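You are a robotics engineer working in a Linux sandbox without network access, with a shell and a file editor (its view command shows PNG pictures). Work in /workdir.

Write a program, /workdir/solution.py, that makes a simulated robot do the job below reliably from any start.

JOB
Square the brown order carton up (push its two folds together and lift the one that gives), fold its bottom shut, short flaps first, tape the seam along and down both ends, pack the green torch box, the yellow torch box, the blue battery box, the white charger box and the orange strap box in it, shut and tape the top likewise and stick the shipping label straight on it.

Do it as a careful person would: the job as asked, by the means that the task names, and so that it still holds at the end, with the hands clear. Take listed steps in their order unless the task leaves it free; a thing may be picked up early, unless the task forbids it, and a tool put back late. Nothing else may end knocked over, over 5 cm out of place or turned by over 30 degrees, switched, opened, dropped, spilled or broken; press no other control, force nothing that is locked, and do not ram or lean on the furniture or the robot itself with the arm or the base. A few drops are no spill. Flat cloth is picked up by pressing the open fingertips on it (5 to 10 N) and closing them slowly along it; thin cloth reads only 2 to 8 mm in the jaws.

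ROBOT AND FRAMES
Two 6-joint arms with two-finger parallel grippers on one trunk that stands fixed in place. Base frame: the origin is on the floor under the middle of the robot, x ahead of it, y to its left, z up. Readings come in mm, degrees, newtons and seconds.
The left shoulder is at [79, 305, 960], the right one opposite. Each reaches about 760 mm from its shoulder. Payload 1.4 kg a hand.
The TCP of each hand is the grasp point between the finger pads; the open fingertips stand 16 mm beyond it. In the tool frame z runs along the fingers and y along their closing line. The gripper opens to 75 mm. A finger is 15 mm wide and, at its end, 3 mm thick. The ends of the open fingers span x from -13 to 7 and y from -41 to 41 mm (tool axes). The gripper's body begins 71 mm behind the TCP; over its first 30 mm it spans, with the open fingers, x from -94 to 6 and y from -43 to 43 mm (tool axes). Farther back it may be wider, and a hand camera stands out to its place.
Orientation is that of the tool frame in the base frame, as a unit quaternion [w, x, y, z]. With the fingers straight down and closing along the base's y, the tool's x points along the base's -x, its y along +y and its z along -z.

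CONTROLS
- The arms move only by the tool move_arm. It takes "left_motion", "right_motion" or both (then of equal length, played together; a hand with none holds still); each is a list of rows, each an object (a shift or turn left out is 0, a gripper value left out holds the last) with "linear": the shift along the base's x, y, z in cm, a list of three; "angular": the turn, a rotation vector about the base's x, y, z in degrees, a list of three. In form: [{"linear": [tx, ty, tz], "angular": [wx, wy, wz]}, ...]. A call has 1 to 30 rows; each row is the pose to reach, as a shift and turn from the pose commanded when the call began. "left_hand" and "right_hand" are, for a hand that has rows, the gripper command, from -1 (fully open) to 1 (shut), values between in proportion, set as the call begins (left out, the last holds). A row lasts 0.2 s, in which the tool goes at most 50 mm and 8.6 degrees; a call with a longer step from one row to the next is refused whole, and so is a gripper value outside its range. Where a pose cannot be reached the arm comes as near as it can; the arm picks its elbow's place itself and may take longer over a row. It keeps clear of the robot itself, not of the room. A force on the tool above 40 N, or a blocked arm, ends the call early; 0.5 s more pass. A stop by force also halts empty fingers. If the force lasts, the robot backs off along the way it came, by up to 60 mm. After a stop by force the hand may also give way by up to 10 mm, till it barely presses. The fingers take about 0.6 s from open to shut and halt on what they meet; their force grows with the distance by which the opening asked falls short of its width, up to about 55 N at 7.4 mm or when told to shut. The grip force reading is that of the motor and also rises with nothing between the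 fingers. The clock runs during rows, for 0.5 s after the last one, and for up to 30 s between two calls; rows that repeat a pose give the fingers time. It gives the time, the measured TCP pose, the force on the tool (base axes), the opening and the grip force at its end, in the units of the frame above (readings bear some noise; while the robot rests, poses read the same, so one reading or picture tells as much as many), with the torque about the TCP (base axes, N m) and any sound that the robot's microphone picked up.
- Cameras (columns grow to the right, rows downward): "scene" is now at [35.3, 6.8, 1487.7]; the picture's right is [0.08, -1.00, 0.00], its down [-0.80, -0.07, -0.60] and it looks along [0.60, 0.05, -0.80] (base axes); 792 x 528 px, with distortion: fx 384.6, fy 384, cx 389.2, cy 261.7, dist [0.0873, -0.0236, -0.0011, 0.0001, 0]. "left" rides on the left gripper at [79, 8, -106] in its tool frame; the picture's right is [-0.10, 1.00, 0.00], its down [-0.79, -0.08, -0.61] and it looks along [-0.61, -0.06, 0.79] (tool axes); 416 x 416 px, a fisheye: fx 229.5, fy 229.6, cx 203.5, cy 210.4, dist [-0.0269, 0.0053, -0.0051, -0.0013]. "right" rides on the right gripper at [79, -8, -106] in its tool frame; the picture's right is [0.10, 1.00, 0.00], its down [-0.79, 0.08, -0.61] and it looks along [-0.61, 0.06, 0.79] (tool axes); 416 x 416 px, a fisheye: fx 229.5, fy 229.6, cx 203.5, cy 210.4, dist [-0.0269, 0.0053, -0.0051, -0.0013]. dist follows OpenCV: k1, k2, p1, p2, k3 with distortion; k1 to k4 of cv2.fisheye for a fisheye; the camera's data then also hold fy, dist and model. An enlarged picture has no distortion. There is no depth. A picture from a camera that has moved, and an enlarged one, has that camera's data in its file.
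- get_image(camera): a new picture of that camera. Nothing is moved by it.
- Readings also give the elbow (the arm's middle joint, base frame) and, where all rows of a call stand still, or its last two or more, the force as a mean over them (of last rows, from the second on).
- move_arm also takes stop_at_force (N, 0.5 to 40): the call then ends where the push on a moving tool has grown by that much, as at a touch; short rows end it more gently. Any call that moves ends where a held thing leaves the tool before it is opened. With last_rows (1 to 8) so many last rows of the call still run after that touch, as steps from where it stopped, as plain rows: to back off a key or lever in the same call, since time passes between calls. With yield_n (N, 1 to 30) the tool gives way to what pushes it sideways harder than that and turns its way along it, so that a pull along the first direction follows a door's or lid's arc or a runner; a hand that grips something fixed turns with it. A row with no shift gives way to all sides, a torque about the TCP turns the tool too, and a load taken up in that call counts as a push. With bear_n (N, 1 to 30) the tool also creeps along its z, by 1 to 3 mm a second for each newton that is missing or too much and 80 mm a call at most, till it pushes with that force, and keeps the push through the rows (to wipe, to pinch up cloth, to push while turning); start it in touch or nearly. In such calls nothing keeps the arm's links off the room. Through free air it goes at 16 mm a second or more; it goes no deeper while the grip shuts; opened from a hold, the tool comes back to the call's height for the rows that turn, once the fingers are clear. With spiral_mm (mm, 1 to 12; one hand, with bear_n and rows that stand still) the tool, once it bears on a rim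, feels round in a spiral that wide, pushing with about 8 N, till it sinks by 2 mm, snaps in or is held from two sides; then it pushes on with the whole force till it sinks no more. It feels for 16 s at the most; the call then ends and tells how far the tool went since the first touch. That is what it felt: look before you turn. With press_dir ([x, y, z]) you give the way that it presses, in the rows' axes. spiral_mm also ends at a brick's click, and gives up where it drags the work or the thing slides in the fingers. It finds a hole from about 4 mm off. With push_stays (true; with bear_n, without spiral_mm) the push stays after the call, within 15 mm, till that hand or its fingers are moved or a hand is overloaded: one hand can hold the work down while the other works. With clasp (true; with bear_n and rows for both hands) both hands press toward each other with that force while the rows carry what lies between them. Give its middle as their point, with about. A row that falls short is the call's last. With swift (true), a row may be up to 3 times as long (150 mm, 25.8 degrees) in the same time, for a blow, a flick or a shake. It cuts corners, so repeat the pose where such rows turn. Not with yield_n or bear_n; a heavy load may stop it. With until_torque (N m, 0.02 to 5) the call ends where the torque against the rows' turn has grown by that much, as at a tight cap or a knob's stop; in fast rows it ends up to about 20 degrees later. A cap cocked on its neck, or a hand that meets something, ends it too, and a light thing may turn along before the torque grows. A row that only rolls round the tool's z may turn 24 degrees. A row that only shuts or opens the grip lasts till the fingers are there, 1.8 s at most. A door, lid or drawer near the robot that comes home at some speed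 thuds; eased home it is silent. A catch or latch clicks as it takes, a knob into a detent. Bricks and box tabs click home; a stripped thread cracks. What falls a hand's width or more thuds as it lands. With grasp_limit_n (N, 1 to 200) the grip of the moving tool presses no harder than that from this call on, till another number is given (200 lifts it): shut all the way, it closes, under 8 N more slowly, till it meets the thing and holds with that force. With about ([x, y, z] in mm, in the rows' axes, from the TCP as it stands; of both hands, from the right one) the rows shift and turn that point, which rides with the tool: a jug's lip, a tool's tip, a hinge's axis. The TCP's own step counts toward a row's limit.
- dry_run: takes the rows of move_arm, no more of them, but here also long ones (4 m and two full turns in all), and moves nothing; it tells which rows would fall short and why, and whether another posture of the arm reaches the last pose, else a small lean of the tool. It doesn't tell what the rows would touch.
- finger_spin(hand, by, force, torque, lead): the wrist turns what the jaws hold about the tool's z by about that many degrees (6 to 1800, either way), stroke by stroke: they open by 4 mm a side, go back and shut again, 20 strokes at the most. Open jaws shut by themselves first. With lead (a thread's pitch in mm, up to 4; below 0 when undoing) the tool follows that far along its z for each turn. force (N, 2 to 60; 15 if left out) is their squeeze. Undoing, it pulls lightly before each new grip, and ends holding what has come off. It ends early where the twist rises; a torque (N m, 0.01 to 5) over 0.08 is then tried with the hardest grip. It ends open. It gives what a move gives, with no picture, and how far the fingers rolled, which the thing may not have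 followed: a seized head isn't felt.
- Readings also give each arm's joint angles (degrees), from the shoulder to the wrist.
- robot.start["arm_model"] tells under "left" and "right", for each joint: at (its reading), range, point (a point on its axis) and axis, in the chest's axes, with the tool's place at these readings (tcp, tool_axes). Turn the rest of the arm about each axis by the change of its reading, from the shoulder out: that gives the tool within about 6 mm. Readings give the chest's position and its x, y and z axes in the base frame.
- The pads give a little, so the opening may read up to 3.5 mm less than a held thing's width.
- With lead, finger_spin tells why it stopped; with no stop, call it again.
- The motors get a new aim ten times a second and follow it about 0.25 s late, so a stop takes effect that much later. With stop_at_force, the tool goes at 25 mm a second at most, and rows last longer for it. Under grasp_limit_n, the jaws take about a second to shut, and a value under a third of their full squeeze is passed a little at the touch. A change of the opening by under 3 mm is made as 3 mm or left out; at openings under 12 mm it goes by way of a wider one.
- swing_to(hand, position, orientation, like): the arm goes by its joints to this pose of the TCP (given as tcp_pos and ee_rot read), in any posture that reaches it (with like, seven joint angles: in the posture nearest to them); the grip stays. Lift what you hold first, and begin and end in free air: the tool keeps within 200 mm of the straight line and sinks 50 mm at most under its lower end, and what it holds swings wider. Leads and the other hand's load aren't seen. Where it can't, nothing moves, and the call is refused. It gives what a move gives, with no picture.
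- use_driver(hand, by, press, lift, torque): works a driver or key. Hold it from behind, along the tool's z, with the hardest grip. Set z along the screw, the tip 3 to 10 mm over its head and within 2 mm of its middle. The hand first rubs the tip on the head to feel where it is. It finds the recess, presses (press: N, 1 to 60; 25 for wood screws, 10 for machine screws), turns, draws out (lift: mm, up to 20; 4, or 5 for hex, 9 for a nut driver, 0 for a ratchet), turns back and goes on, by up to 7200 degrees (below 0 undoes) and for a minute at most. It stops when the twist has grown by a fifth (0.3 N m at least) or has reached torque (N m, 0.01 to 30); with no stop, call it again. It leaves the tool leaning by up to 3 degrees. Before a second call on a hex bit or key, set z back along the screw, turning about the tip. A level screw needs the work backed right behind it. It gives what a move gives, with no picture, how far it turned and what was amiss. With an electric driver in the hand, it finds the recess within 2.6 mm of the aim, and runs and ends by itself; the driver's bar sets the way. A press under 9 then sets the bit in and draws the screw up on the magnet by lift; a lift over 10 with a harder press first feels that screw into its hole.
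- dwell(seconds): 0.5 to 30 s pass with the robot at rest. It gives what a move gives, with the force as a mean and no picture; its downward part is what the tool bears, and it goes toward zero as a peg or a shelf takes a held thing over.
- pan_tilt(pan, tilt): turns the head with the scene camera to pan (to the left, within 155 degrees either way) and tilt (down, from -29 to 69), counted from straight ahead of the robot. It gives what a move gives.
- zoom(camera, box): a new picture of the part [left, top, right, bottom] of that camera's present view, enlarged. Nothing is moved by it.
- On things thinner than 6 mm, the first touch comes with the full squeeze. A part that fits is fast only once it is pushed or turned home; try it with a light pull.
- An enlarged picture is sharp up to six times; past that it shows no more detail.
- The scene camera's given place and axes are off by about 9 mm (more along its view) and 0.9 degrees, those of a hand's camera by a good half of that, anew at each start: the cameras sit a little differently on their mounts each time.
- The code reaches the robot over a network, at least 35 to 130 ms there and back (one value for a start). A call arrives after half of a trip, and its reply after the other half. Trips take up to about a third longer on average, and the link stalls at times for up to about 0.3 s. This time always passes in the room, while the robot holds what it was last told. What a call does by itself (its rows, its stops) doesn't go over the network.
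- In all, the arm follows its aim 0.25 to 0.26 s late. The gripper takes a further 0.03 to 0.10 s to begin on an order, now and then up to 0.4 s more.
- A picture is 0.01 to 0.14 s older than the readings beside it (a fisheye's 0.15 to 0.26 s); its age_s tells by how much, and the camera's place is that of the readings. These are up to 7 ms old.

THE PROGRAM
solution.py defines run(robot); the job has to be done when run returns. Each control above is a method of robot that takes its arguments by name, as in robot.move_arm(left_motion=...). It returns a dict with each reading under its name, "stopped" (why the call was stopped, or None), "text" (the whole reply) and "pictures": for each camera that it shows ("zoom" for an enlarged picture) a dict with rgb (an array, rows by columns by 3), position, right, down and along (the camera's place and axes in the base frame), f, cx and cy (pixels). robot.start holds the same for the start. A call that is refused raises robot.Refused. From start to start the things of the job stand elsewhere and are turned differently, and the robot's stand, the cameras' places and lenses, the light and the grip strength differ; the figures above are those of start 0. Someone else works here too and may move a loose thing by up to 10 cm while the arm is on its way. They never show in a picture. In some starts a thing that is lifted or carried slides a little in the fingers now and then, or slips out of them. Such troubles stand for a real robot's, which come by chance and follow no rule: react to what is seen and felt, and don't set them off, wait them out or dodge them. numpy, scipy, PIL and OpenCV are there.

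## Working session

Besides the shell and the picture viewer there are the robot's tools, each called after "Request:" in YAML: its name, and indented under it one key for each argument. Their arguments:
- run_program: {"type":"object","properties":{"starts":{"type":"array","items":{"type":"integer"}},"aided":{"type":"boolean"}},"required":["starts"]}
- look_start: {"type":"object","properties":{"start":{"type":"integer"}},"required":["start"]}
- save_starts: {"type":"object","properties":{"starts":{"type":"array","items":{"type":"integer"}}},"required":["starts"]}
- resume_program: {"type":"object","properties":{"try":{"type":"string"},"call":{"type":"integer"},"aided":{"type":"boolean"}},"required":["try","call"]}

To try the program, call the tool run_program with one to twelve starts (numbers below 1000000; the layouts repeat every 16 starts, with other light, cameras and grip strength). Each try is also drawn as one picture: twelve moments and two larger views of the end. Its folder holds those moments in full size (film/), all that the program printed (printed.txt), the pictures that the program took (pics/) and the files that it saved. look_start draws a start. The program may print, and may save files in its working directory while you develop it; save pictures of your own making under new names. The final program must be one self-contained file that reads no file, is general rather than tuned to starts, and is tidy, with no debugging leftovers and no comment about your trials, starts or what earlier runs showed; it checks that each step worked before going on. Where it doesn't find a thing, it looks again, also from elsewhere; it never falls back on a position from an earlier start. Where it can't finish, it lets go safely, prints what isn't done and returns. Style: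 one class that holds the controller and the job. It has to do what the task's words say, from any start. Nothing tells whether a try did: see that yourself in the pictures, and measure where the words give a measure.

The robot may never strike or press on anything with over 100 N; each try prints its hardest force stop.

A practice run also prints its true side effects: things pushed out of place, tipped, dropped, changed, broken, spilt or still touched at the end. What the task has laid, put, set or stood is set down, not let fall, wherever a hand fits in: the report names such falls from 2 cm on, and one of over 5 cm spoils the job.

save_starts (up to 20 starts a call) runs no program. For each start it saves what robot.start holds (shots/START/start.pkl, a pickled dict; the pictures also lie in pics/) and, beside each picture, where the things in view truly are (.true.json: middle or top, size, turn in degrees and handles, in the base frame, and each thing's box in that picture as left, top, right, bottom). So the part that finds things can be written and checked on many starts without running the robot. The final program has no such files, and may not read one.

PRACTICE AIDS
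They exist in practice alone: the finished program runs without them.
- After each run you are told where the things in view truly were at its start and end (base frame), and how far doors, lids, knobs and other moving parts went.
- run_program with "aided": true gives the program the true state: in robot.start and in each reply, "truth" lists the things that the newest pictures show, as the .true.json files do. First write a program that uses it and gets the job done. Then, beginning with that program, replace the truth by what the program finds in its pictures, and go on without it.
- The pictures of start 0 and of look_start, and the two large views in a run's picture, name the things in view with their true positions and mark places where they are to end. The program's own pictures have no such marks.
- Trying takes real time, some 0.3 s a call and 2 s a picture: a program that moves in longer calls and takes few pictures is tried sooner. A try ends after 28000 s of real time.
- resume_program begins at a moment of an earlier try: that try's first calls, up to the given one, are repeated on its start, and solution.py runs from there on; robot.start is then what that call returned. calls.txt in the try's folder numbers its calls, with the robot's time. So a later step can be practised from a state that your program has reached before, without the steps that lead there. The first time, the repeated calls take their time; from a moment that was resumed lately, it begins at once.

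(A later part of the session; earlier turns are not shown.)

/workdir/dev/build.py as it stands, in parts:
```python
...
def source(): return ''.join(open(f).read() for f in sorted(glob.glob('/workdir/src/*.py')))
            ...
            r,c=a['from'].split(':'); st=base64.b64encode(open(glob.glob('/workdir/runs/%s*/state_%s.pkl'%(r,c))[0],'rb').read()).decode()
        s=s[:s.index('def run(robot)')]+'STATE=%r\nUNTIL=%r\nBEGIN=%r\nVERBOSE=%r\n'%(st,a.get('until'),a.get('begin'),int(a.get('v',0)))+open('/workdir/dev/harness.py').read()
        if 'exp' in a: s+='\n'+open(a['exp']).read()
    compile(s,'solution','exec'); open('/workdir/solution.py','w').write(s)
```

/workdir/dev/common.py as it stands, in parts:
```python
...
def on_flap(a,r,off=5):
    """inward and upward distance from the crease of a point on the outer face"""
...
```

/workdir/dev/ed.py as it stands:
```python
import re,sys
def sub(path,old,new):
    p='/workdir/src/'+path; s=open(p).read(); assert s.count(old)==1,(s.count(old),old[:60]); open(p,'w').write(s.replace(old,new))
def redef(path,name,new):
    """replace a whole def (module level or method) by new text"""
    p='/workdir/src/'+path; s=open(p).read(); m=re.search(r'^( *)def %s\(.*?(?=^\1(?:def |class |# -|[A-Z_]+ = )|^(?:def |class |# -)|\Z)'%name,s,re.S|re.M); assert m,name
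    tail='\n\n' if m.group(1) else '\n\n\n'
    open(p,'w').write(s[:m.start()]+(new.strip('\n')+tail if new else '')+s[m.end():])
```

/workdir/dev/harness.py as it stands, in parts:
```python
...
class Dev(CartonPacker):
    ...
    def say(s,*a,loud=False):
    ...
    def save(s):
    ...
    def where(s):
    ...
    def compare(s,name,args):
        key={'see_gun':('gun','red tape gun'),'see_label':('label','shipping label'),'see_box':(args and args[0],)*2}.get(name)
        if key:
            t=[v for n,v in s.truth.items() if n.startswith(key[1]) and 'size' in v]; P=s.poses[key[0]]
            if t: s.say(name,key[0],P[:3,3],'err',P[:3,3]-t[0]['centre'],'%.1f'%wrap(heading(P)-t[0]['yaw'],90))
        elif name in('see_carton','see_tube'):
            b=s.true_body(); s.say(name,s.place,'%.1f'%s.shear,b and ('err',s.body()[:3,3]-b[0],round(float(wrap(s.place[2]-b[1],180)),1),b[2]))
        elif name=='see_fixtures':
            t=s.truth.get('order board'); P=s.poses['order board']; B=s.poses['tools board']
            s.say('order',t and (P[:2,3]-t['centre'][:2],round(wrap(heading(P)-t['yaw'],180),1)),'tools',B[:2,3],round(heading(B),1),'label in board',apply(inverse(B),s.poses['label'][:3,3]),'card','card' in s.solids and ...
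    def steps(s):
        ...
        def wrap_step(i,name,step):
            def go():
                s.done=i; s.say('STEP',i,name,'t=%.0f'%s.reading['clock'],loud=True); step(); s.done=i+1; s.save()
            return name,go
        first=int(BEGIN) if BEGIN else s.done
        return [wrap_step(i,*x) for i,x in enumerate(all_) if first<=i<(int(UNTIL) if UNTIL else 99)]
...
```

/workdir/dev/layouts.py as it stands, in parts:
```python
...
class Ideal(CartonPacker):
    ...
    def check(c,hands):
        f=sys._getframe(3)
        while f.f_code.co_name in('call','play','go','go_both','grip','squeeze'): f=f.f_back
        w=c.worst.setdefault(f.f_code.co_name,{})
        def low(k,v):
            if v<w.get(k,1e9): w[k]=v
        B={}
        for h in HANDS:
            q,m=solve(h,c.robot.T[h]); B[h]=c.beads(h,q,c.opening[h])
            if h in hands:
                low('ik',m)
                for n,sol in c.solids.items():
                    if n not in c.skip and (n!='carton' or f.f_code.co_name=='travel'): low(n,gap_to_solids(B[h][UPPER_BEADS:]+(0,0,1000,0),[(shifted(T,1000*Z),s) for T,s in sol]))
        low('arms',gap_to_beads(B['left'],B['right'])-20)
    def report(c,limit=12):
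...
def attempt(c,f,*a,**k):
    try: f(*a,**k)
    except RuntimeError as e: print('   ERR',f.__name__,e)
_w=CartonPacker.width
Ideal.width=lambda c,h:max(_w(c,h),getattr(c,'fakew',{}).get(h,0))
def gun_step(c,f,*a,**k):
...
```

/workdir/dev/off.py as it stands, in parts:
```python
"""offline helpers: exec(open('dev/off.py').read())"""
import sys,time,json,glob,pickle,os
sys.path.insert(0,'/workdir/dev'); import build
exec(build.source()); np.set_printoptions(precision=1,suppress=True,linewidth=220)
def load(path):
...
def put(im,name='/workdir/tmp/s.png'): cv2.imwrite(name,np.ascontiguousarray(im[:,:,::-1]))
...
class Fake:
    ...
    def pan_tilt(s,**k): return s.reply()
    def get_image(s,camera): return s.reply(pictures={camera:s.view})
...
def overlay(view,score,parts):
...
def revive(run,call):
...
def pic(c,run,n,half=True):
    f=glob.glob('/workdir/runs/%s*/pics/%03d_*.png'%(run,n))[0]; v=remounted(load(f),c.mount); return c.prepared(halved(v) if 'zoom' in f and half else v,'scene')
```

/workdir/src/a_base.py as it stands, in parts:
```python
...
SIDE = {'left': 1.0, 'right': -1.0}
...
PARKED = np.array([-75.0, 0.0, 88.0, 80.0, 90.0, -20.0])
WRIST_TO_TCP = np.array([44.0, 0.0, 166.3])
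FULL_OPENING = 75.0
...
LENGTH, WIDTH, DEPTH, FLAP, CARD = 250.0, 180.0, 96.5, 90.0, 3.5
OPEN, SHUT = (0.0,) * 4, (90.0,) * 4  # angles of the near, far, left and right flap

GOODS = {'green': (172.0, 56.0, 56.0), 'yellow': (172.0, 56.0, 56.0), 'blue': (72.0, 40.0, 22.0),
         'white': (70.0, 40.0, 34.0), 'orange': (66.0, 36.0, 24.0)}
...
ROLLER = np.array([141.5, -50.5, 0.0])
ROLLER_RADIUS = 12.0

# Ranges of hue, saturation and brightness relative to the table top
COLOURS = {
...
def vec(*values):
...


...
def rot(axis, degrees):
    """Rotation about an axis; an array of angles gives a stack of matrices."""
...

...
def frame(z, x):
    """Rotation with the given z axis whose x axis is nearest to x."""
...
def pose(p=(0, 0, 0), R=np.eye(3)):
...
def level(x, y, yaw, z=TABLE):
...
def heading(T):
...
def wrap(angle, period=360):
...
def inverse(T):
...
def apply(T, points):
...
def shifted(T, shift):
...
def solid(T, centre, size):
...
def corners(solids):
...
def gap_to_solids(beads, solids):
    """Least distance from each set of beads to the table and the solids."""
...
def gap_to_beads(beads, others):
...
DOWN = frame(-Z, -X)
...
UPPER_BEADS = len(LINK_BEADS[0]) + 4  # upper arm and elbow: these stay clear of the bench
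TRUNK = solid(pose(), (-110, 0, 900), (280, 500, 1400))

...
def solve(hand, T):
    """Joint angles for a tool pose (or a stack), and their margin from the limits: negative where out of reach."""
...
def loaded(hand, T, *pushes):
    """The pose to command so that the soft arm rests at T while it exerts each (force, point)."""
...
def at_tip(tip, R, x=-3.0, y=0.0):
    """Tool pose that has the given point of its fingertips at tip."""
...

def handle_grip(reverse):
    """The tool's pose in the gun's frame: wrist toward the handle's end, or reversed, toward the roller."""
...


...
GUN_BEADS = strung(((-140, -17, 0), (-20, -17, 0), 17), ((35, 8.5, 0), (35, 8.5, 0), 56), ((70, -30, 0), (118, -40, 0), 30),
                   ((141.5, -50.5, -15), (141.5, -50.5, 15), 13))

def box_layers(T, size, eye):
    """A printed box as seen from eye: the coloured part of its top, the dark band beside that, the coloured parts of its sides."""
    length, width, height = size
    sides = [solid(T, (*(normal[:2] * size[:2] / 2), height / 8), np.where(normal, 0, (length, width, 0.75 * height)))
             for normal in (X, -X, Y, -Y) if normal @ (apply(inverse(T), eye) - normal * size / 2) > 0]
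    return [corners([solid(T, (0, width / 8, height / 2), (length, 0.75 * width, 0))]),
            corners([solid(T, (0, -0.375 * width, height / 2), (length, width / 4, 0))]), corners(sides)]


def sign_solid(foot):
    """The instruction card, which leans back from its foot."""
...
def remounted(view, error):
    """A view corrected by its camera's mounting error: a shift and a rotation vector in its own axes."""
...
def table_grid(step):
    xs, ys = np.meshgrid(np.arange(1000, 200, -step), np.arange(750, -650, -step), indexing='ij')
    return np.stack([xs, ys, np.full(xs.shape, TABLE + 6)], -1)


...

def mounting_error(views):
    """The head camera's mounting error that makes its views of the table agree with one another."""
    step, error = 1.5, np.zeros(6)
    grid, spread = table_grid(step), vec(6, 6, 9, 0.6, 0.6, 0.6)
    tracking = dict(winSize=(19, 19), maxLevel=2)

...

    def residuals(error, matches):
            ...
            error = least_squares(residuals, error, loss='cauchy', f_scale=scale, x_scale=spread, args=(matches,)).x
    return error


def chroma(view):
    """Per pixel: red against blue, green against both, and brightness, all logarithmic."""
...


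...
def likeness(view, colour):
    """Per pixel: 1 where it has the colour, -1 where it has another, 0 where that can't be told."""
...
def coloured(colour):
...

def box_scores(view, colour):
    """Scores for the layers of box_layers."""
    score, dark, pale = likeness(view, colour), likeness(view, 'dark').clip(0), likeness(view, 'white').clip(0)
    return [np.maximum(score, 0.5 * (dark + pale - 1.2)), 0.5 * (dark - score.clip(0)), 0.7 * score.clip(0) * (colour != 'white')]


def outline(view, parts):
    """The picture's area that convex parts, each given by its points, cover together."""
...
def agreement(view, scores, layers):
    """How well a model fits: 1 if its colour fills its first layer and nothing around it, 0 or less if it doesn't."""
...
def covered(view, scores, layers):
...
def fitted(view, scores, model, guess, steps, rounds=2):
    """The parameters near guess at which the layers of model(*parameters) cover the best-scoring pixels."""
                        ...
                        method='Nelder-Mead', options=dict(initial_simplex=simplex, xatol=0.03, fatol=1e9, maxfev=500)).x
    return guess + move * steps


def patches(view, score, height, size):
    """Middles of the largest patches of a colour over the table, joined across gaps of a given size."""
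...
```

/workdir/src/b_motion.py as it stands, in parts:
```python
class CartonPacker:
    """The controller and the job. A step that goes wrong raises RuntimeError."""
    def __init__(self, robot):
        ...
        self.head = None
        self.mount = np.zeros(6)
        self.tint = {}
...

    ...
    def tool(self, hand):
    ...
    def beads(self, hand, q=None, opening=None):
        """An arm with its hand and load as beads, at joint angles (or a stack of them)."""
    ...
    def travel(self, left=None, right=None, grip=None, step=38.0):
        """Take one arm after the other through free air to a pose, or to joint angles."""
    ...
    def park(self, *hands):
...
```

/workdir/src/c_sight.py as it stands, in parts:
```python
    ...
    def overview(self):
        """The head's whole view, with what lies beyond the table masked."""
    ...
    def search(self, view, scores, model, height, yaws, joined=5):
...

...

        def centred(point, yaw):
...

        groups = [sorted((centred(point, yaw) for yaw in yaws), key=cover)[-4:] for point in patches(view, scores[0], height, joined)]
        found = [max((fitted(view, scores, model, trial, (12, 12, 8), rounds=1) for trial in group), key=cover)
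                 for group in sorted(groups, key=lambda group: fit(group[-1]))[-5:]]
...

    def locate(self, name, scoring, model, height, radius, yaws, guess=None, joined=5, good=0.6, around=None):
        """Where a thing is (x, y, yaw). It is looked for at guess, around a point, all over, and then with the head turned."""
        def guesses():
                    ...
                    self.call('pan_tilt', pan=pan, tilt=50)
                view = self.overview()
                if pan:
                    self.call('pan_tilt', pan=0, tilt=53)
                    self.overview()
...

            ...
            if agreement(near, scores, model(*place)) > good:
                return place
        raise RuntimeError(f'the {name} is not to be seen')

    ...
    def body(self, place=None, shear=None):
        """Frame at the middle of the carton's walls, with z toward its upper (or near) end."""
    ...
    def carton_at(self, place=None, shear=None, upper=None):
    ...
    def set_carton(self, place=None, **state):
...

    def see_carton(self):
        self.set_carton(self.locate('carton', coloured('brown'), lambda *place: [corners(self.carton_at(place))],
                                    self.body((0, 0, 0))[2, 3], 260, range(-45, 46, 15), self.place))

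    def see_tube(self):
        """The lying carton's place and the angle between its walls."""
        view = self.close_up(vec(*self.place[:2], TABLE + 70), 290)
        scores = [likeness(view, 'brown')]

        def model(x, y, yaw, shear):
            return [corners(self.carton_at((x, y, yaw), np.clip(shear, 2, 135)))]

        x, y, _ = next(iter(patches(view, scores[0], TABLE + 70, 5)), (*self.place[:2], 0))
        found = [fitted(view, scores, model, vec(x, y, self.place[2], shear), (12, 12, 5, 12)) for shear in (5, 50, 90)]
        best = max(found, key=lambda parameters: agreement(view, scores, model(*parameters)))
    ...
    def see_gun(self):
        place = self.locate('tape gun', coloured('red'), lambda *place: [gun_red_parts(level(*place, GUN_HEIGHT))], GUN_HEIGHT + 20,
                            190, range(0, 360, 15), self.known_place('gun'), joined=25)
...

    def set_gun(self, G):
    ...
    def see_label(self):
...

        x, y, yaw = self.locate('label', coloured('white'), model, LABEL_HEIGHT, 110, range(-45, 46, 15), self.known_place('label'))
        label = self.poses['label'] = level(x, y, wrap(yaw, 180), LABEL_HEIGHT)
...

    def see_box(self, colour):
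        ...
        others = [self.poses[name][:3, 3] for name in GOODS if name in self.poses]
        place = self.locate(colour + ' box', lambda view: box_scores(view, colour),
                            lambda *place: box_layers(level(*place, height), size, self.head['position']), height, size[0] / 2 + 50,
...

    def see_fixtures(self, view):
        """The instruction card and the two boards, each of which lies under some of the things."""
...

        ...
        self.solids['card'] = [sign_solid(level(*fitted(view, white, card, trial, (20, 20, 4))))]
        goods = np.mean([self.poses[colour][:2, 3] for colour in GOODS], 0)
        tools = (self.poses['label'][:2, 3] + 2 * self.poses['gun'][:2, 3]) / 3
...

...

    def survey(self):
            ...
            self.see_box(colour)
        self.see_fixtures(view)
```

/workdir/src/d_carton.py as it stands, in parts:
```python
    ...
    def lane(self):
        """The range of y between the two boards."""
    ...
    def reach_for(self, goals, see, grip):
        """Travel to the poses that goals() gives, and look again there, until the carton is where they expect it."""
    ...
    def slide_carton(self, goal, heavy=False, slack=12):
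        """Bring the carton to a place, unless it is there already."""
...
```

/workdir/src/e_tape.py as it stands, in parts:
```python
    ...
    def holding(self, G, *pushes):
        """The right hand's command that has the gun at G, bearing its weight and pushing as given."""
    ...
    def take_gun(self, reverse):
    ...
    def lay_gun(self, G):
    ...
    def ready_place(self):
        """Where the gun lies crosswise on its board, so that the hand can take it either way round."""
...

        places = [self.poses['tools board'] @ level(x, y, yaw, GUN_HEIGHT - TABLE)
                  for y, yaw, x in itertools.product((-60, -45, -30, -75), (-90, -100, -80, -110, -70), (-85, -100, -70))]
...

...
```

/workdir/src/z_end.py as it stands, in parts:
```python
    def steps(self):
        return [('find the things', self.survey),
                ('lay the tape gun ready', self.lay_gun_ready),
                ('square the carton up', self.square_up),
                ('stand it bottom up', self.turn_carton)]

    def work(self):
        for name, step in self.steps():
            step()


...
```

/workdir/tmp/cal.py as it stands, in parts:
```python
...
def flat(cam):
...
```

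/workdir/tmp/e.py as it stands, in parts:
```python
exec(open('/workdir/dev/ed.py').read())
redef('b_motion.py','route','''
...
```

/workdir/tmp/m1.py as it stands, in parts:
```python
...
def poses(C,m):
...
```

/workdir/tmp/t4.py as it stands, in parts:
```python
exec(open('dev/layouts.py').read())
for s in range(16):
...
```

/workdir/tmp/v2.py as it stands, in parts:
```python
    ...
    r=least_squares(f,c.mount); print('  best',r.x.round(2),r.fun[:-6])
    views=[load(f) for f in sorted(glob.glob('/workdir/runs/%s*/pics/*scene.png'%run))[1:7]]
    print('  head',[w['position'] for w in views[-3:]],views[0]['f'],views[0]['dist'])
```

```bash
cd /workdir; cat > tmp/v3.py <<'EOF'
exec(open('dev/off.py').read()); np.set_printoptions(precision=2)
import inspect
src=build.source(); i=src.index('def mounting_error'); j=src.index('def chroma'); code=src[i:j]
def variant(extra,plane=6):
    g=dict(globals()); s=code.replace('return error','return error,np.median(np.abs(residuals(error,matches))),len(residuals(error,matches))//2').replace('TABLE + 6','TABLE + %g'%plane)
    if extra:
        s=s.replace('np.zeros(6)','np.zeros(7)').replace('0.6, 0.6, 0.6)','0.6, 0.6, 0.6, 1.0)')
        def rem(v,e):
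            w=remounted(v,e[:6]); k=1+e[6]/100; return dict(w,f=v['f']*k,fy=v['fy']*k)
        g['remounted']=rem
    exec(s,g); return g['mounting_error']
for run in sys.argv[1:]:
    views=[load(f) for f in sorted(glob.glob('/workdir/runs/%s*/pics/*scene.png'%run))[1:7]]
    print(run,[np.round(np.degrees([np.arctan2(v['along'][1],v['along'][0]),np.arcsin(-v['along'][2])])) for v in views])
    for a in ((0,6),(1,6),(0,0),(0,20)): print('  ',a,*variant(*a)(views))
EOF
python3 tmp/v3.py 073_start4 073_start9 072_start4 072_start7
```

```text
073_start4 [array([-45.,  66.]), array([-30.,  35.]), array([30., 35.]), array([45., 66.]), array([ 0., 68.]), array([-0., 53.])]
   (0, 6) [-3.36  3.51 10.05  0.84 -0.6  -0.06] 1.4315669575394736 3346
   (1, 6) [-3.83  3.69 -1.32  0.89 -0.58 -0.06  1.17] 1.3476975190692997 3269
   (0, 0) [-3.31  3.34 10.81  0.84 -0.6  -0.06] 1.4500350955744477 3328
   (0, 20) [-3.2   3.86  7.79  0.82 -0.61 -0.06] 1.4002163761333009 3323
073_start9 [array([-45.,  66.]), array([-30.,  35.]), array([30., 35.]), array([45., 66.]), array([ 0., 68.]), array([-0., 53.])]
   (0, 6) [-8.47 -3.68 12.11 -0.31 -0.05  0.75] 1.8953420643637173 3329
   (1, 6) [ -9.06  -7.23 -13.42  -0.38  -0.12   0.7    3.01] 2.018606196666468 3239
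   (0, 0) [-8.55 -3.94 12.96 -0.31 -0.05  0.75] 1.9493997627029955 3302
   (0, 20) [-8.43 -2.96 10.13 -0.29 -0.05  0.76] 1.8391343518073882 3285
072_start4 [array([-45.,  66.]), array([-30.,  35.]), array([30., 35.]), array([45., 66.]), array([-0., 68.]), array([-0., 30.])]
   (0, 6) [-3.19  3.23 10.3   0.82 -0.61 -0.06] 1.5122710174944416 3149
   (1, 6) [-3.94  3.42 -0.47  0.88 -0.57 -0.06  1.09] 1.4886118185963824 3134
   (0, 0) [-3.13  3.07 11.08  0.81 -0.61 -0.07] 1.5090418411079156 3056
   (0, 20) [-3.13  3.61  8.34  0.82 -0.61 -0.07] 1.4954296689538182 3138
072_start7 [array([-45.,  66.]), array([-30.,  35.]), array([30., 35.]), array([45., 66.]), array([ 0., 68.]), array([ 0., 30.])]
   (0, 6) [ 3.81 -3.51 -8.88  0.58 -0.1  -0.17] 1.4202354279539975 3277
   (1, 6) [ 3.84 -3.46 -9.63  0.58 -0.1  -0.17  0.08] 1.4208730998605432 3285
   (0, 0) [ 3.92 -3.68 -8.16  0.58 -0.1  -0.17] 1.4554124013459102 3250
   (0, 20) [  3.96  -2.8  -10.46   0.59  -0.11  -0.17] 1.3881235276672044 3206
```

```bash
cd /workdir; cat > tmp/v4.py <<'EOF'
exec(open('dev/off.py').read())
for run in sys.argv[1:]:
    c=revive(run,33); c.place[2]=wrap(c.place[2],180); t=c.truth['carton']; P=apply(level(*t['centre'][:2],t['yaw']+90,746),(0,-90,0))
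    for half in (True,False):
        v=pic(c,run,18,half); sc=[likeness(v,'brown')]
        m=lambda x,y,yaw,d:[[p-d*v['along'] for p in corners(c.carton_at((x+0.6*d,y,yaw)))]]
        r=fitted(v,sc,m,vec(*c.place,0),(3,3,1,8)); print(run,c.mount[2],r,c.mount[2]+r[3],r[:2]+(0.6*r[3],0)-P[:2])
    ims=overlay(v,sc[0],m(*r)[0])
put(ims)
EOF
python3 tmp/v4.py 073_start4 073_start9
```

```text
073_start4 10.054461041309352 [524.6 -12.    4.5 -16.9] -6.842608411733558 [-0.9 -1.3]
073_start4 10.054461041309352 [522.  -11.9   4.4 -12.2] -2.1863700966766224 [-0.6 -1.2]
073_start9 12.11048601372045 [411.7  36.2   2.5 -15.8] -3.6424015615569196 [-1.5  0.1]
073_start9 12.11048601372045 [410.1  36.1   2.6 -11.6] 0.5321242187091304 [-0.6 -0. ]
```

View /workdir/tmp/s.png

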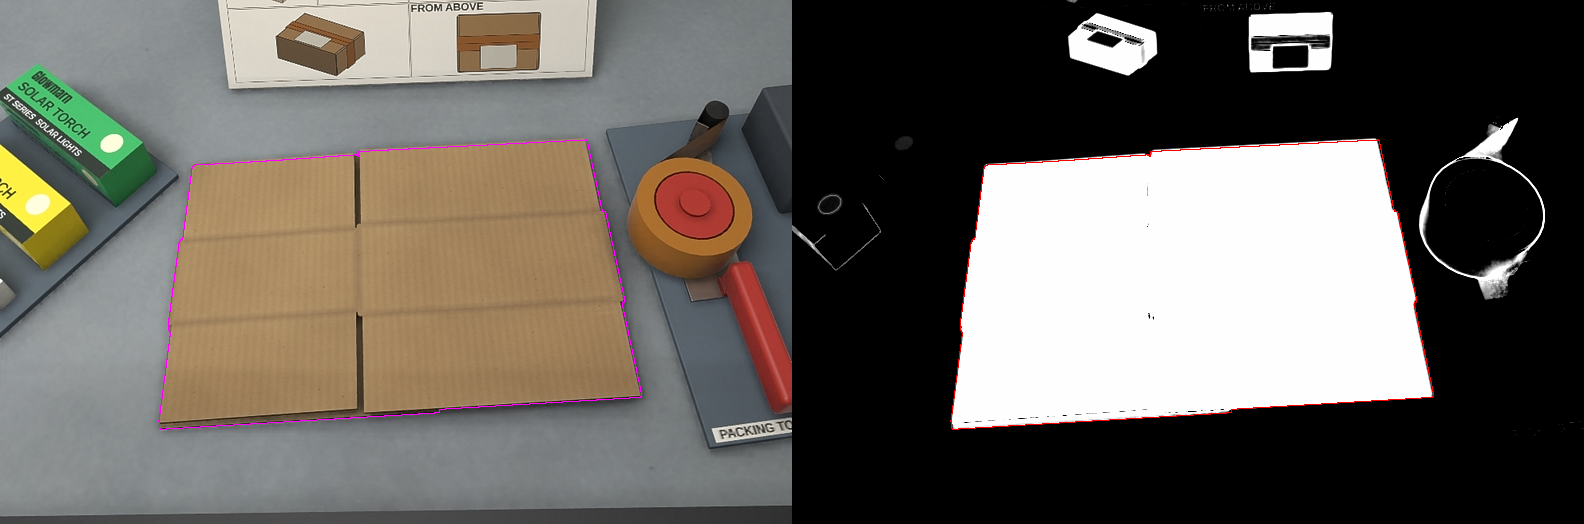

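```bash
cd /workdir; cat > tmp/p.py <<'EOF'
exec(open('dev/ed.py').read())
redef('a_base.py','box_layers','''
def box_layers(T, size, eye):
    """A printed box as seen from eye: the coloured part of its top, its dark bands, the coloured parts of its sides."""
    length, width, height = size
    facing = [normal for normal in (X, -X, Y, -Y) if normal @ (apply(inverse(T), eye) - normal * size / 2) > 0]
    sides, feet = ([solid(T, normal * size / 2 + Z * middle * height, np.where(normal, 0, (length, width, share * height)))
                    for normal in facing] for middle, share in ((0.125, 0.75), (-0.375, 0.25)))
    return [corners([solid(T, (0, width / 8, height / 2), (length, 0.75 * width, 0))]),
            corners([solid(T, (0, -0.375 * width, height / 2), (length, width / 4, 0))] + feet), corners(sides)]
''')
redef('a_base.py','box_scores','''
def box_scores(view, colour):
    """Scores for the layers of box_layers."""
    score, dark, pale = likeness(view, colour), likeness(view, 'dark'), likeness(view, 'white').clip(0)
    shaded = -0.3 * dark - 0.4 * pale if colour == 'white' else 0.7 * score.clip(0)
    return [np.maximum(score, 0.5 * (dark.clip(0) + pale - 1.2)), 0.5 * (dark.clip(0) - score.clip(0)), shaded]
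''')
sub('c_sight.py','''        groups = [sorted((centred(point, yaw) for yaw in yaws), key=cover)[-4:] for point in patches(view, scores[0], height, joined)]
''','''        points = patches(view, scores[0], height, joined)
        behind, beside, _ = apply(inverse(self.poses['card']), points).T
        groups = [sorted((centred(point, yaw) for yaw in yaws), key=cover)[-4:] for point in points[(behind < 0) | (abs(beside) > 260)]]
''')
redef('c_sight.py','see_carton','''
    def see_carton(self):
        """The carton's place, and the angle between its walls as long as that can change."""
        def model(x, y, yaw, shear=self.shear):
            return [corners(self.carton_at((x, y, yaw), shear))]

        scoring = coloured('brown')
        (x, y, yaw), view = self.locate('carton', scoring, model, self.body((0, 0, 0))[2, 3], 260, range(-45, 46, 15), self.place)
        place = vec(x, y, wrap(yaw, 180))
        if self.shear > 45 and self.upper == self.lower == OPEN:
            *place, self.shear = fitted(view, scoring(view), model, vec(*place, self.shear), (5, 5, 2, 4))
        self.set_carton(place)
        return view
''')
sub('c_sight.py','''                    return guess
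''','''                    return guess, near
''')
sub('c_sight.py','''                return place
        raise''','''                return place, near
        raise''')
sub('c_sight.py','''"""Where a thing is (x, y, yaw). It is looked for at guess, around a point, all over, and then with the head turned."""''','''"""A thing's place (x, y, yaw) and a view of it. It is sought at guess, around a point, all over, then with the head turned."""''')
sub('c_sight.py',"place = self.locate('tape gun'","place, _ = self.locate('tape gun'")
sub('c_sight.py',"x, y, yaw = self.locate('label'","(x, y, yaw), _ = self.locate('label'")
sub('c_sight.py',"place = self.locate(colour + ' box'","place, _ = self.locate(colour + ' box'")
s=open('src/c_sight.py').read(); i=s.index('    def see_fixtures'); j=s.index('        goods = np.mean')
s=s[:i]+'''    def see_card(self):
        def model(*place):
            return [corners([sign_solid(level(*place))])]

        view = self.overview()
        white = [cv2.morphologyEx(likeness(view, 'white'), cv2.MORPH_CLOSE, np.ones((25, 25))) * view['unhidden']]
        trial = max((vec(x, y, 0) for x in range(500, 900, 40) for y in range(-200, 350, 50)), key=lambda place: covered(view, white, model(*place)))
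        self.poses['card'] = level(*fitted(view, white, model, trial, (20, 20, 4)))
        self.solids['card'] = [sign_solid(self.poses['card'])]

    def see_scale(self):
        """Correct the head camera's place along its view by the known size of the flat carton."""
        def model(x, y, yaw, nearer):
            return [[part - nearer * view['along'] * (0, 0, 1) for part in corners(self.carton_at((x, y, yaw)))]]

        view = self.see_carton()
        nearer = fitted(view, [likeness(view, 'brown')], model, vec(*self.place, -OUTLINE_GAIN), (3, 3, 1, 8))[3]
        self.mount[2] += np.clip(nearer + OUTLINE_GAIN, -20, 20)
        self.overview()
        self.see_carton()

    def see_boards(self):
        """The two boards, each of which lies under some of the things."""
'''+s[j:]
s=s.replace('''        view = self.overview()
        self.see_carton()
        self.see_gun()''','''        self.see_card()
        self.see_scale()
        self.see_gun()''').replace('self.see_fixtures(view)','self.see_boards()')
open('src/c_sight.py','w').write(s)
sub('a_base.py',"# Ranges of hue","OUTLINE_GAIN = 8.0  # a drawn outline is a little fat: as if the flat carton were this much nearer\n\n# Ranges of hue")
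EOF
python3 tmp/p.py
cat > tmp/v1.py <<'EOF'
exec(open('dev/off.py').read())
for run in ('073_start4','073_start9'):
  c=revive(run,47); c.mount[2]-=8.5
  for col,n in (('green',24),('yellow',26),('blue',28),('white',30),('orange',28 if '4' in run else 32)):
    v=pic(c,run,n); size=np.array(GOODS[col]); t=[x for k,x in c.truth.items() if k.startswith(col)][0]; h=t['centre'][2]
    model=lambda *p: box_layers(level(*p,h),size,c.head['position']); sc=box_scores(v,col); o=[]
    for turn in (0,180):
        p=fitted(v,sc,model,vec(*t['centre'][:2],t['yaw']+turn),(8,8,4)); o+=[p-vec(*t['centre'][:2],t['yaw']),[round(covered(v,[s],[l])) for s,l in zip(sc,model(*p))],round(agreement(v,sc,model(*p)),2)]
    print(col,*o)
  v=pic(c,run,18); c.mount[2]+=8.5; v=pic(c,run,18); c.place[2]=wrap(c.place[2],180)
  print(fitted(v,[likeness(v,'brown')],lambda x,y,yaw,n:[[part-n*v['along']*(0,0,1) for part in corners(c.carton_at((x,y,yaw)))]],vec(*c.place,-8),(3,3,1,8)))
EOF
python3 tmp/v1.py
```

```text
green [-1.2 -0.   0.3] [4499, 619, 2116] 0.95 [ 12.7   6.5 180.4] [4413, -9, 2234] 0.92
yellow [-0.4 -0.2  0.5] [4634, 1205, 3601] 0.94 [ -1.1  -0.6 180.1] [2978, -105, 3572] 0.73
blue [-0.8 -0.6  0.5] [1286, 588, 434] 0.83 [  8.6   3.8 181.9] [1275, -19, 214] 0.73
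white [-0.6 -0.5  0.2] [1839, 608, -4] 0.87 [  8.9   4.  179.6] [1851, 575, -83] 0.88
orange [-1.9 -1.5  0.8] [1729, 465, 826] 0.86 [ -0.2  -1.7 174.2] [1293, -177, 745] 0.76
[525.1 -11.9   4.5 -17.3]
green [-4.8 -6.4 -0.3] [5165, 777, 1554] 0.85 [  6.5 -15.7 179.4] [5122, 83, 955] 0.3
yellow [-4.6 -6.5 -0.3] [5554, 658, 1222] 0.84 [  7.2 -16.1 179.5] [5521, 460, 995] 0.68
blue [ 0.6  1.  -0.2] [3167, 707, 32] 0.93 [  8.7  -5.4 180.7] [3165, 309, 60] 0.93
white [0.  0.2 0. ] [1565, 794, 496] 0.54 [  8.6  -6.5 181.3] [1538, 186, 408] 0.53
orange [-1.8 -1.8 -0.6] [3433, 588, 899] 0.92 [  5.3  -7.9 179.3] [3444, 542, 631] 0.77
[411.6  36.3   2.5 -15.7]
```

```bash
cd /workdir; cat > tmp/p.py <<'EOF'
exec(open('dev/ed.py').read())
redef('a_base.py','box_layers','''
def box_layers(T, size, eye):
    """A printed box as seen from eye: the coloured part of its top, its dark bands, the coloured parts of its sides."""
    length, width, height = size
    eye = apply(inverse(T), eye)
    x, y, _ = np.sign(eye) * size / 2
    bands, sides = [solid(T, (0, -0.375 * width, height / 2), (length, width / 4, 0))], []
    if abs(eye[0]) > length / 2:
        sides.append(solid(T, (x, 0, 0), (0, width, height)))
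    if abs(eye[1]) > width / 2:
        sides.append(solid(T, (0, y, height / 8), (length, 0, 0.75 * height)))
        bands.append(solid(T, (0, y, -0.375 * height), (length, 0, height / 4)))
    return [corners([solid(T, (0, width / 8, height / 2), (length, 0.75 * width, 0))]), corners(bands), corners(sides)]
''')
EOF
python3 tmp/p.py; python3 tmp/v1.py
python3 - <<'EOF'
p='/workdir/dev/harness.py'; s=open(p).read()
s=s.replace("elif name=='see_fixtures':","elif name=='see_boards':")
s=s.replace("""            if t: s.say(name,key[0],P[:3,3],'err',P[:3,3]-t[0]['centre'],'%.1f'%wrap(heading(P)-t[0]['yaw'],90))""","""            if t: s.say(name,key[0],P[:3,3],'err',P[:3,3]-t[0]['centre'],'%.1f'%wrap(heading(P)-t[0]['yaw'],90),loud=t[0]['call']==s.calls and np.linalg.norm(P[:3,3]-t[0]['centre'])>5)""")
s=s.replace("s.say('STEP',i,name,'t=%.0f'%s.reading['clock'],loud=True)","s.say('STEP',i,name,'t=%.0f'%s.reading['clock'])")
s=s.replace("loud=True)\n    c.save(); c.say('END t=%.0f cpu=%.0f'%(c.reading['clock'],time.process_time()),loud=True)","loud=True)\n    c.save(); c.say('END step %d t=%.0f cpu=%.0f'%(c.done,c.reading['clock'],time.process_time()),loud=True)\n    if not KEEP: robot.get_image(camera='scene'); robot.pan_tilt(pan=150,tilt=-29)")
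open(p,'w').write(s)
p='/workdir/dev/build.py'; s=open(p).read()
s=s.replace("VERBOSE=%r\\n'%(st,a.get('until'),a.get('begin'),int(a.get('v',0)))","VERBOSE=%r\\nKEEP=%r\\n'%(st,a.get('until'),a.get('begin'),int(a.get('v',0)),'keep' in a)")
open(p,'w').write(s)
EOF
python3 dev/build.py
```

```text
green [-1.2  0.1  0.4] [4497, 606, 2118] 0.95 [ 12.4   6.8 180.4] [4421, -17, 2236] 0.92
yellow [-0.6  0.   0.4] [4633, 1198, 3606] 0.94 [ -1.3  -0.3 180.1] [2976, -112, 3580] 0.73
blue [-0.9 -0.4  0.6] [1280, 547, 441] 0.83 [  8.6   3.8 182.2] [1275, -47, 215] 0.73
white [-0.6 -0.3  0.3] [1841, 589, -6] 0.87 [  8.9   4.1 179. ] [1852, 559, -80] 0.88
orange [-1.9 -1.3  0.8] [1725, 443, 829] 0.86 [ -1.6  -1.5 179.3] [1179, -162, 821] 0.71
[525.1 -11.9   4.5 -17.3]
green [ 0.2 -0.2 -0.4] [5115, 868, 1826] 0.96 [ 11.6  -9.5 179.5] [5071, 81, 1161] 0.4
yellow [ 0.4 -0.2 -0.2] [5475, 739, 1516] 0.95 [ 12.2  -9.8 179.6] [5450, 426, 1213] 0.8
blue [ 0.7  1.2 -0.3] [3160, 641, 42] 0.92 [  8.8  -5.2 180.6] [3163, 237, 66] 0.93
white [ 0.5  0.8 -0.1] [1570, 788, 601] 0.55 [  8.7  -6.3 181.3] [1541, 175, 514] 0.53
orange [-0.1  0.4 -0.4] [3386, 626, 1065] 0.93 [  7.   -5.7 179.4] [3415, 449, 742] 0.81
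[411.6  36.3   2.5 -15.7]
```

```bash
cd /workdir; cat > src/d_flaps.py <<'EOF'
    # ------------------------------------------------------------ the flaps

    def rim(self):
        """Frame at the middle of the creases of the upper flaps."""
        return self.body() @ pose(Z * DEPTH / 2)

    def work_place(self):
        y = max(0.0, self.lane()[0] + 140)
        return vec(420, y, min(0.1 * y, 6))

    def on_right_flap(self, rim, angle, force=0.0):
        inward, up = on_flap(angle, 55)
        tip = vec(25, inward - LENGTH / 2, up)
        T = rim @ over_end('right', tip, np.interp(angle, (0, 60), (25, 45)), 10)
        return loaded('right', T, (rim[:3, :3] @ into_flap(angle, Y) * force, apply(rim, tip)))

    def on_far_flap(self, rim, angle, force=0.0):
        inward, up = on_flap(angle, 72, 8)
        tip = vec(WIDTH / 2 - inward, np.interp(angle, (30, 80), (-75, -55)), up)
        T = rim @ over_end('right', tip, np.interp(angle, (0, 60), (25, 45)), np.interp(angle, (0, 60), (10, 0)))
        return loaded('right', T, (rim[:3, :3] @ into_flap(angle, -X) * force, apply(rim, tip)))

    def astride(self, rim, angle, force=0.0, roll=0.0, pinch=0.0):
        """The left hand astride the near flap: one finger folds the left flap, and rolling folds the near one with the other."""
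        inward, up = on_flap(angle, 47)
        tip = vec(np.interp(angle, (0, 75), (-62, -48)) + min(roll, 40) / 8, LENGTH / 2 - inward, up)
        T = rim @ over_end('left', tip, 15 + roll / 30, 6 - roll / 25, roll, 26)
        push = rim[:3, :3] @ into_flap(roll / 2, X) * pinch
        return loaded('left', T, (rim[:3, :3] @ into_flap(angle, -Y) * force - push * (1, 1, 0), apply(rim, tip)),
                      (push, apply(T, (-5, -24, 10))))

    def on_near_flap(self, rim, angle, force=0.0, beyond=0.0, opening=40.0):
        """One left finger on the near flap; the other reaches across the seam and bears on the far flap."""
        inward, up = on_flap(angle, np.interp(angle, (20, 80), (74, 69)), 7)
        tip = vec(inward - WIDTH / 2, 60, up)
        T = rim @ over_end('left', tip, np.interp(angle, (0, 60), (35, 40)), 0, 0, -opening / 2 - 1)
        return loaded('left', T, (rim[:3, :3] @ into_flap(angle, X) * force, apply(rim, tip)),
                      (-Z * beyond, apply(rim, tip + (opening + 2) * X)))

    def tip_height(self, hand):
        return apply(self.tool(hand), (5, 0, 16))[2] - self.rim()[2, 3]

    def fold_flaps(self):
        """Fold the short flaps, then the long ones. The left hand stays on them and holds them flat."""
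        def start():
            rim = self.rim()
            return {'left': shifted(self.astride(rim, -20), 45 * rim[:3, 1] + 10 * Z),
                    'right': shifted(self.on_right_flap(rim, -20), -20 * rim[:3, 1])}

        self.reach_for(start, self.see_carton, grip={'left': 48, 'right': 0})
        first = self.rim()
        along = first[:3, 1]
        stages = ((-20, 0), (0, 0), (25, 2), (50, 4), (75, 5))
        self.go([self.astride(first, *stage) for stage in (*stages, (94, 6))],
                [self.on_right_flap(first, *stage) for stage in (*stages, (97, 5.5))], step=12)
        self.set_carton(upper=HALF_SHUT)
        self.go(left=[self.astride(first, 96, 6, *stage) for stage in ((30, 1), (50, 3), (65, 4), (80, 4.5), (100, 4.5))], step=10, turn=5)
        self.see_carton()

        second = self.rim()
        off = self.on_right_flap(first, 80)
        behind = self.on_far_flap(second, -20)
        self.go(right=[off, shifted(off, 60 * Z - 100 * along), shifted(behind, -85 * along), behind], step=25)
        self.go(right=[self.on_far_flap(second, *stage) for stage in ((0, 0), (25, 2.5), (45, 4.3), (70, 4.3), (90, 13))], step=12)
        self.go(left=[self.astride(first, 92, 0, 70), self.astride(first, 88, 0, 40), shifted(self.astride(first, 88, 0, 5), 15 * Z)],
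                step=12, grip={'left': 57})
        self.see_carton()

        rim = self.rim()
        self.go(left=self.on_near_flap(rim, 8, opening=57), step=12)
        stages = ((15, 0), (30, 2), (50, 5.5), (70, 6), (85, 6.3), (90, 7, 1), (90, 8, 8))
        self.go(left=[self.on_near_flap(rim, *stage) for stage in stages], step=12, rest=2, grip={'left': 40})
        off = self.on_far_flap(second, 90)
        self.go(right=[off, shifted(off, 70 * Z - 60 * along)], step=20)
        if self.tip_height('left') > 20:
            raise RuntimeError('the flaps do not lie flat')
        self.set_carton(upper=SHUT, shear=90.0)
        self.see_carton()

EOF
cat >> src/e_tape.py <<'EOF'
    # ------------------------------------------------------------ taping

    def rolling(self, top, y, z, attitude, force=(0, 0)):
        """The right hand's command that has the roller at (y, z) in the seam's plane, pushing along y and z."""
        G = top @ gun_on_seam(y, z, *attitude)
        return self.holding(G, (top[:3, :3] @ vec(0, *force), apply(G, ROLLER)))

    def plan_far_end(self, top):
        """The gun's attitude for the left end wall, and a pose in which the left hand pins the carton meanwhile."""
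        obstacles, middle = self.obstacles('carton'), vec(60, 13, -4, -45, 5, 37, -5, 25)
        spread = vec(4, 5, 3, 18, 30, 12, 20, 35)

        def pin(x, y, tilt, azimuth, roll):
            return at_tip(apply(top, (x, y, 0)), rot(Z, azimuth) @ rot(Y, -tilt) @ rot(Z, roll) @ DOWN)

        def cost(change):
            values = middle + spread * change
            stages = ((110, 12, (0, -5)), (150, 10, (0, 0)), (150, -22, (0, 0)), (142, -22, (-5, 0)), (142, -60, (-5, 0)))
            right, right_margin = solve('right', np.array([self.rolling(top, y, z, values[:3], force) for y, z, force in stages]))
            T = pin(*values[3:])
            left, left_margin = solve('left', np.array([shifted(T, 30 * Z), loaded('left', T, (-8 * Z, T[:3, 3]))]))
            right, left = self.beads('right', right), self.beads('left', left, 0)
            rooms = [gap_to_beads(right, left.reshape(-1, 4)).min() - 10, 4 * right_margin.min(), 4 * left_margin.min(),
                     2 * gap_to_solids(right[:, UPPER_BEADS:], obstacles).min(),
                     3 * gap_to_solids(right[:, UPPER_BEADS:-len(GUN_BEADS)], [solid(top, (0, 0, -100), (WIDTH, LENGTH, 200))]).min(),
                     3 * (left[0, :, 2] - left[0, :, 3] - top[2, 3] - 15)[np.linalg.norm(left[0, :, :2] - top[:2, 3], axis=1) < 170].min()]
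            return (np.clip(40 - np.array(rooms), 0, None) ** 2).sum() + 12 * change @ change

        best = minimize(cost, np.zeros(8), method='Nelder-Mead',
                        options=dict(initial_simplex=np.vstack([np.zeros(8), np.eye(8)]), maxfev=350)).x
        values = middle + spread * best
        return values[:3], pin(*values[3:])

    def rips(self, action):
        """How many lengths of tape were heard to come off the roll during an action."""
        self.sounds = []
        action()
        return self.sounds.count('rip')

    def tape_seam(self):
        """Up the right end, along the seam and down the left end. It begins with the left hand holding the flaps."""
        self.take_gun(reverse=True)
        self.see_carton()
        top = shifted(self.rim(), CARD / 2 * Z)
        attitude, pin = self.plan_far_end(top)
        end = LENGTH / 2 + CARD + ROLLER_RADIUS

        def roll(*stages, step=8):
            self.go(right=[self.rolling(top, *stage) for stage in stages], step=step, turn=4, rest=2)

        upright = (-10, 0, 0)
        self.travel(right=self.rolling(top, -end - 50, -50, upright), step=28)
        self.sounds = []
        roll((-end, -53, upright), (-end, -53, upright, (6, 0)))
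        roll((-end, -23, upright, (6, 0)), (-end, -3, upright, (6, 0)), (-137, 7, upright, (4, -1)), (-127, 12, upright, (3, -2)))
        roll((-115, 12, (-8, 0, 0), (2, -4)), (-90, 12, (-5, 0, 0), (2, -6)), (-50, 12, (0, 0, 0), (2, -7)), (25, 12, (0, 0, 0), (0, -7)))

        T = self.tool('left')
        self.go(left=[T, shifted(T, (0, 10, 25)), shifted(T, (0, 100, 45))], step=14, grip={'left': 46})
        self.travel(left=ALOFT, grip={'left': 0})
        roll((70, 12, 0.35 * attitude, (0, -6)), (110, 12, attitude, (0, -5)))
        self.travel(left=shifted(pin, 30 * Z))
        self.go(left=[pin, loaded('left', pin, (-8 * Z, pin[:3, 3]))], step=8, rest=2)
        roll((138, 12, attitude, (0, -4)), (150, 10, attitude, (0, -1)), (152, -5, attitude), (148, -22, attitude))
        roll((142, -22, attitude, (-5, 0)))
        roll((142, -62, attitude, (-5, 0)))
        roll((end + 15, -55, attitude))
        self.go(left=[pin, shifted(pin, 30 * Z)], step=12, grip={'left': 6})
        self.travel(left=ALOFT)
        roll((end + 40, -45, attitude), (end + 50, 60, attitude), (end - 20, 110, 0.6 * attitude), step=20)
        self.lay_gun(self.poses['gun'])
        self.park()

    def close_end(self):
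        self.slide_carton(self.work_place(), heavy=self.lower != OPEN)
        self.fold_flaps()
        self.tape_seam()

EOF
cat > tmp/p.py <<'EOF'
exec(open('dev/ed.py').read())
sub('a_base.py',"OPEN, SHUT = (0.0,) * 4, (90.0,) * 4  # angles","OPEN, HALF_SHUT, SHUT = (0.0,) * 4, (55.0, 55.0, 85.0, 85.0), (90.0,) * 4  # angles")
sub('a_base.py',"WRIST_TO_TCP =","ALOFT = np.array([-25.0, -10.0, 55.0, 60.0, 90.0, 0.0])\nWRIST_TO_TCP =")
sub('a_base.py','''def handle_grip(''','''def on_flap(angle, reach, off=5.0):
    """How far inward and upward of its crease a point lies that is just off a flap's outer face."""
    sin, cos = np.sin(np.radians(angle)), np.cos(np.radians(angle))
    return reach * sin - off * cos, reach * cos + off * sin


def into_flap(angle, inward):
    return inward * np.cos(np.radians(angle)) - Z * np.sin(np.radians(angle))


def over_end(hand, tip, pitch, slew, roll=0.0, across=0.0):
    """A hand that points in over its end of the carton; tip lies `across` from its jaws' middle, toward the far side."""
    side = SIDE[hand]
    return at_tip(tip, rot(Z, side * slew) @ rot(X, side * pitch) @ rot(Y, roll) @ frame(-side * Y, -Z), 5, side * across)


def gun_on_seam(y, z, lean, slew, tilt):
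    """The gun with its roller at (y, z), leaning ahead along the seam."""
    R = rot(Z, slew) @ rot(Y, tilt) @ rot(X, -lean) @ frame(-X, -Z)
    return pose(vec(0, y, z) - R @ ROLLER, R)


def handle_grip(''')
sub('c_sight.py','''        scoring = coloured('brown')
        (x, y, yaw), view''','''        def scoring(view):
            flaps = corners([solid(self.rim(), (15, 0, 55), (WIDTH + 50, LENGTH + 50, 110))]) if self.upper == HALF_SHUT else []
            return [likeness(view, 'brown') * (outline(view, flaps) == 0)]

        (x, y, yaw), view''')
redef('z_end.py','steps','''
    def steps(self):
        return [('find the things', self.survey),
                ('lay the tape gun ready', self.lay_gun_ready),
                ('square the carton up', self.square_up),
                ('stand it bottom up', self.turn_carton),
                ('bring it within reach', lambda: self.slide_carton(self.work_place())),
                ('fold the bottom shut', self.fold_flaps),
                ('tape the bottom', self.tape_seam)]
''')
EOF
python3 tmp/p.py
cat > tmp/t5.py <<'EOF'
exec(open('dev/layouts.py').read())
_p=CartonPacker.plan_far_end
def pf(c,top):
    t=time.time(); a,T=_p(c,top); c.info=(a,apply(inverse(top),apply(T,(0,0,16)))[:2],T[:3,2].round(2)*100,'%.1fs'%(time.time()-t)); return a,T
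CartonPacker.plan_far_end=pf
def one(s):
    out=[]
    for lower in (OPEN,SHUT):
        c=Ideal(s); c.set_gun(c.ready_place()); c.lying=False; c.shear=90.; c.lower=lower; c.set_carton(c.work_place()); c.info=()
        if lower==SHUT:
            for k in GOODS: del c.solids[k]
        attempt(c,c.fold_flaps); r=c.report(); c.skip=('gun','tools board'); gun_step(c,c.tape_seam)
        out.append(' '.join(map(str,(s,c.place,*c.info,r,'|',c.report(10)))))
    return '\n'.join(out)
from multiprocessing import Pool
for o in Pool(4).imap(one,[int(a) for a in sys.argv[1:]] or range(16)): print(o,flush=True)
EOF
nproc; time python3 tmp/t5.py 9 2 10 4
```

```text
2
9 [420.   0.   0.] [62.6 13.1 -2.2] [-41.9   3.7] [ 59. -11. -80.] 4.7s  | travel: trunk=-6 feeder=9; take_gun: feeder=8; roll: ik=-23; lay_gun: feeder=4
9 [420.   0.   0.] [62.2 12.  -3.2] [-48.3  14.7] [ 54.  -1. -84.] 3.6s  | take_gun: feeder=8
2 [420.   42.7   4.3] [60.7 17.6 -2.4] [-61.4  -0.8] [ 61.  -4. -79.] 4.8s  | travel: ik=-10 trunk=-6 carton=-11; roll: ik=-23 arms=8; tape_seam: ik=-14 arms=8
2 [420.   42.7   4.3] [59.8 16.  -0.7] [-60.7   0.4] [ 54. -11. -83.] 3.9s  | 
10 [420.   25.1   2.5] [59.9 15.1 -2.7] [-53.7   3.8] [ 61.  -4. -79.] 4.5s  | travel: ik=-10 trunk=-6 carton=-16; roll: ik=-23; tape_seam: ik=-14
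10 [420.   25.1   2.5] [60.  13.9 -2.1] [-50.7  13.6] [ 57.  -4. -82.] 4.5s  | 
   ERR fold_flaps the left arm does not reach that far
   ERR fold_flaps the left arm does not reach that far
   ERR tape_seam the right arm does not reach that far
   ERR tape_seam the right arm does not reach that far
   ERR fold_flaps the left arm does not reach that far
   ERR fold_flaps the left arm does not reach that far
   ERR tape_seam the right arm does not reach that far
   ERR tape_seam the right arm does not reach that far
4 [420.   0.   0.] [62.6 13.1 -2.2] [-41.9   3.7] [ 59. -11. -80.] 4.6s  | travel: trunk=-6; roll: ik=-23
4 [420.   0.   0.] [62.2 12.  -3.2] [-48.3  14.7] [ 54.  -1. -84.] 3.6s  | 
real	0m20.143s
user	0m37.805s
sys	0m1.037s
```

```bash
cd /workdir; python3 - <<'EOF'
exec(open('dev/ed.py').read())
sub('a_base.py','(280, 500, 1400)','(280, 400, 1400)')
p='dev/layouts.py'; s=open(p).read()
s=s.replace("while f.f_code.co_name in('call','play','go','go_both','grip','squeeze'): f=f.f_back\n        w=c.worst.setdefault(f.f_code.co_name,{})","while f.f_code.co_name in('call','play','go','go_both','grip','squeeze','roll'): f=f.f_back\n        w=c.worst.setdefault('%s:%d'%(f.f_code.co_name,(f.f_back if f.f_code.co_name=='travel' else f).f_lineno),{})")
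s=s.replace("except RuntimeError as e: print('   ERR',f.__name__,e)","except RuntimeError as e:\n        import traceback; c.worst['ERR %s %s'%(e,[(x.name,x.lineno) for x in traceback.extract_tb(e.__traceback__)[1:]])]={'ik':-99}")
open(p,'w').write(s)
p='dev/off.py'; s=open(p).read()
s=s.replace("exec(build.source());","open('/workdir/tmp/src.py','w').write(build.source()); exec(compile(build.source(),'/workdir/tmp/src.py','exec'));")
open(p,'w').write(s)
EOF
sed -i 's/Pool(4)/Pool(2)/' tmp/t5.py; python3 tmp/t5.py 9 2; grep -n "roll(" tmp/src.py | cut -c1-110
```

```text
9 [420.   0.   0.] [62.6 13.1 -2.2] [-41.9   3.7] [ 59. -11. -80.] 2.0s  | take_gun:1176: feeder=8; tape_seam:1279: ik=-23; travel:1184: feeder=9; lay_gun:1185: feeder=4
9 [420.   0.   0.] [62.2 12.  -3.2] [-48.3  14.7] [ 54.  -1. -84.] 2.0s  | take_gun:1176: feeder=8; ERR the right arm does not reach that far [('tape_seam', 1261), ('travel', 667)]: ik=-99
2 [420.   42.7   4.3] [60.7 17.6 -2.4] [-61.4  -0.8] [ 61.  -4. -79.] 2.1s ERR the left arm does not reach that far [('fold_flaps', 1115), ('reach_for', 922), ('travel', 667)]: ik=-99 | tape_seam:1263: ik=5; tape_seam:1268: ik=-14; travel:1269: ik=-10; travel:1271: carton=-11; tape_seam:1272: arms=8; tape_seam:1273: arms=8; travel:1278: carton=4; tape_seam:1279: ik=-23
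2 [420.   42.7   4.3] [59.8 16.  -0.7] [-60.7   0.4] [ 54. -11. -83.] 2.0s ERR the left arm does not reach that far [('fold_flaps', 1115), ('reach_for', 922), ('travel', 667)]: ik=-99 | ERR the right arm does not reach that far [('tape_seam', 1261), ('travel', 667)]: ik=-99
1257:        def roll(*stages, step=8):
1263:        roll((-end, -53, upright), (-end, -53, upright, (6, 0)))
1264:        roll((-end, -23, upright, (6, 0)), (-end, -3, upright, (6, 0)), (-137, 7, upright, (4, -1)), (-12
1265:        roll((-115, 12, (-8, 0, 0), (2, -4)), (-90, 12, (-5, 0, 0), (2, -6)), (-50, 12, (0, 0, 0), (2, -7
1270:        roll((70, 12, 0.35 * attitude, (0, -6)), (110, 12, attitude, (0, -5)))
1273:        roll((138, 12, attitude, (0, -4)), (150, 10, attitude, (0, -1)), (152, -5, attitude), (148, -22, 
1274:        roll((142, -22, attitude, (-5, 0)))
1275:        roll((142, -62, attitude, (-5, 0)))
1276:        roll((end + 15, -55, attitude))
1279:        roll((end + 40, -45, attitude), (end + 50, 60, attitude), (end - 20, 110, 0.6 * attitude), step=2
```

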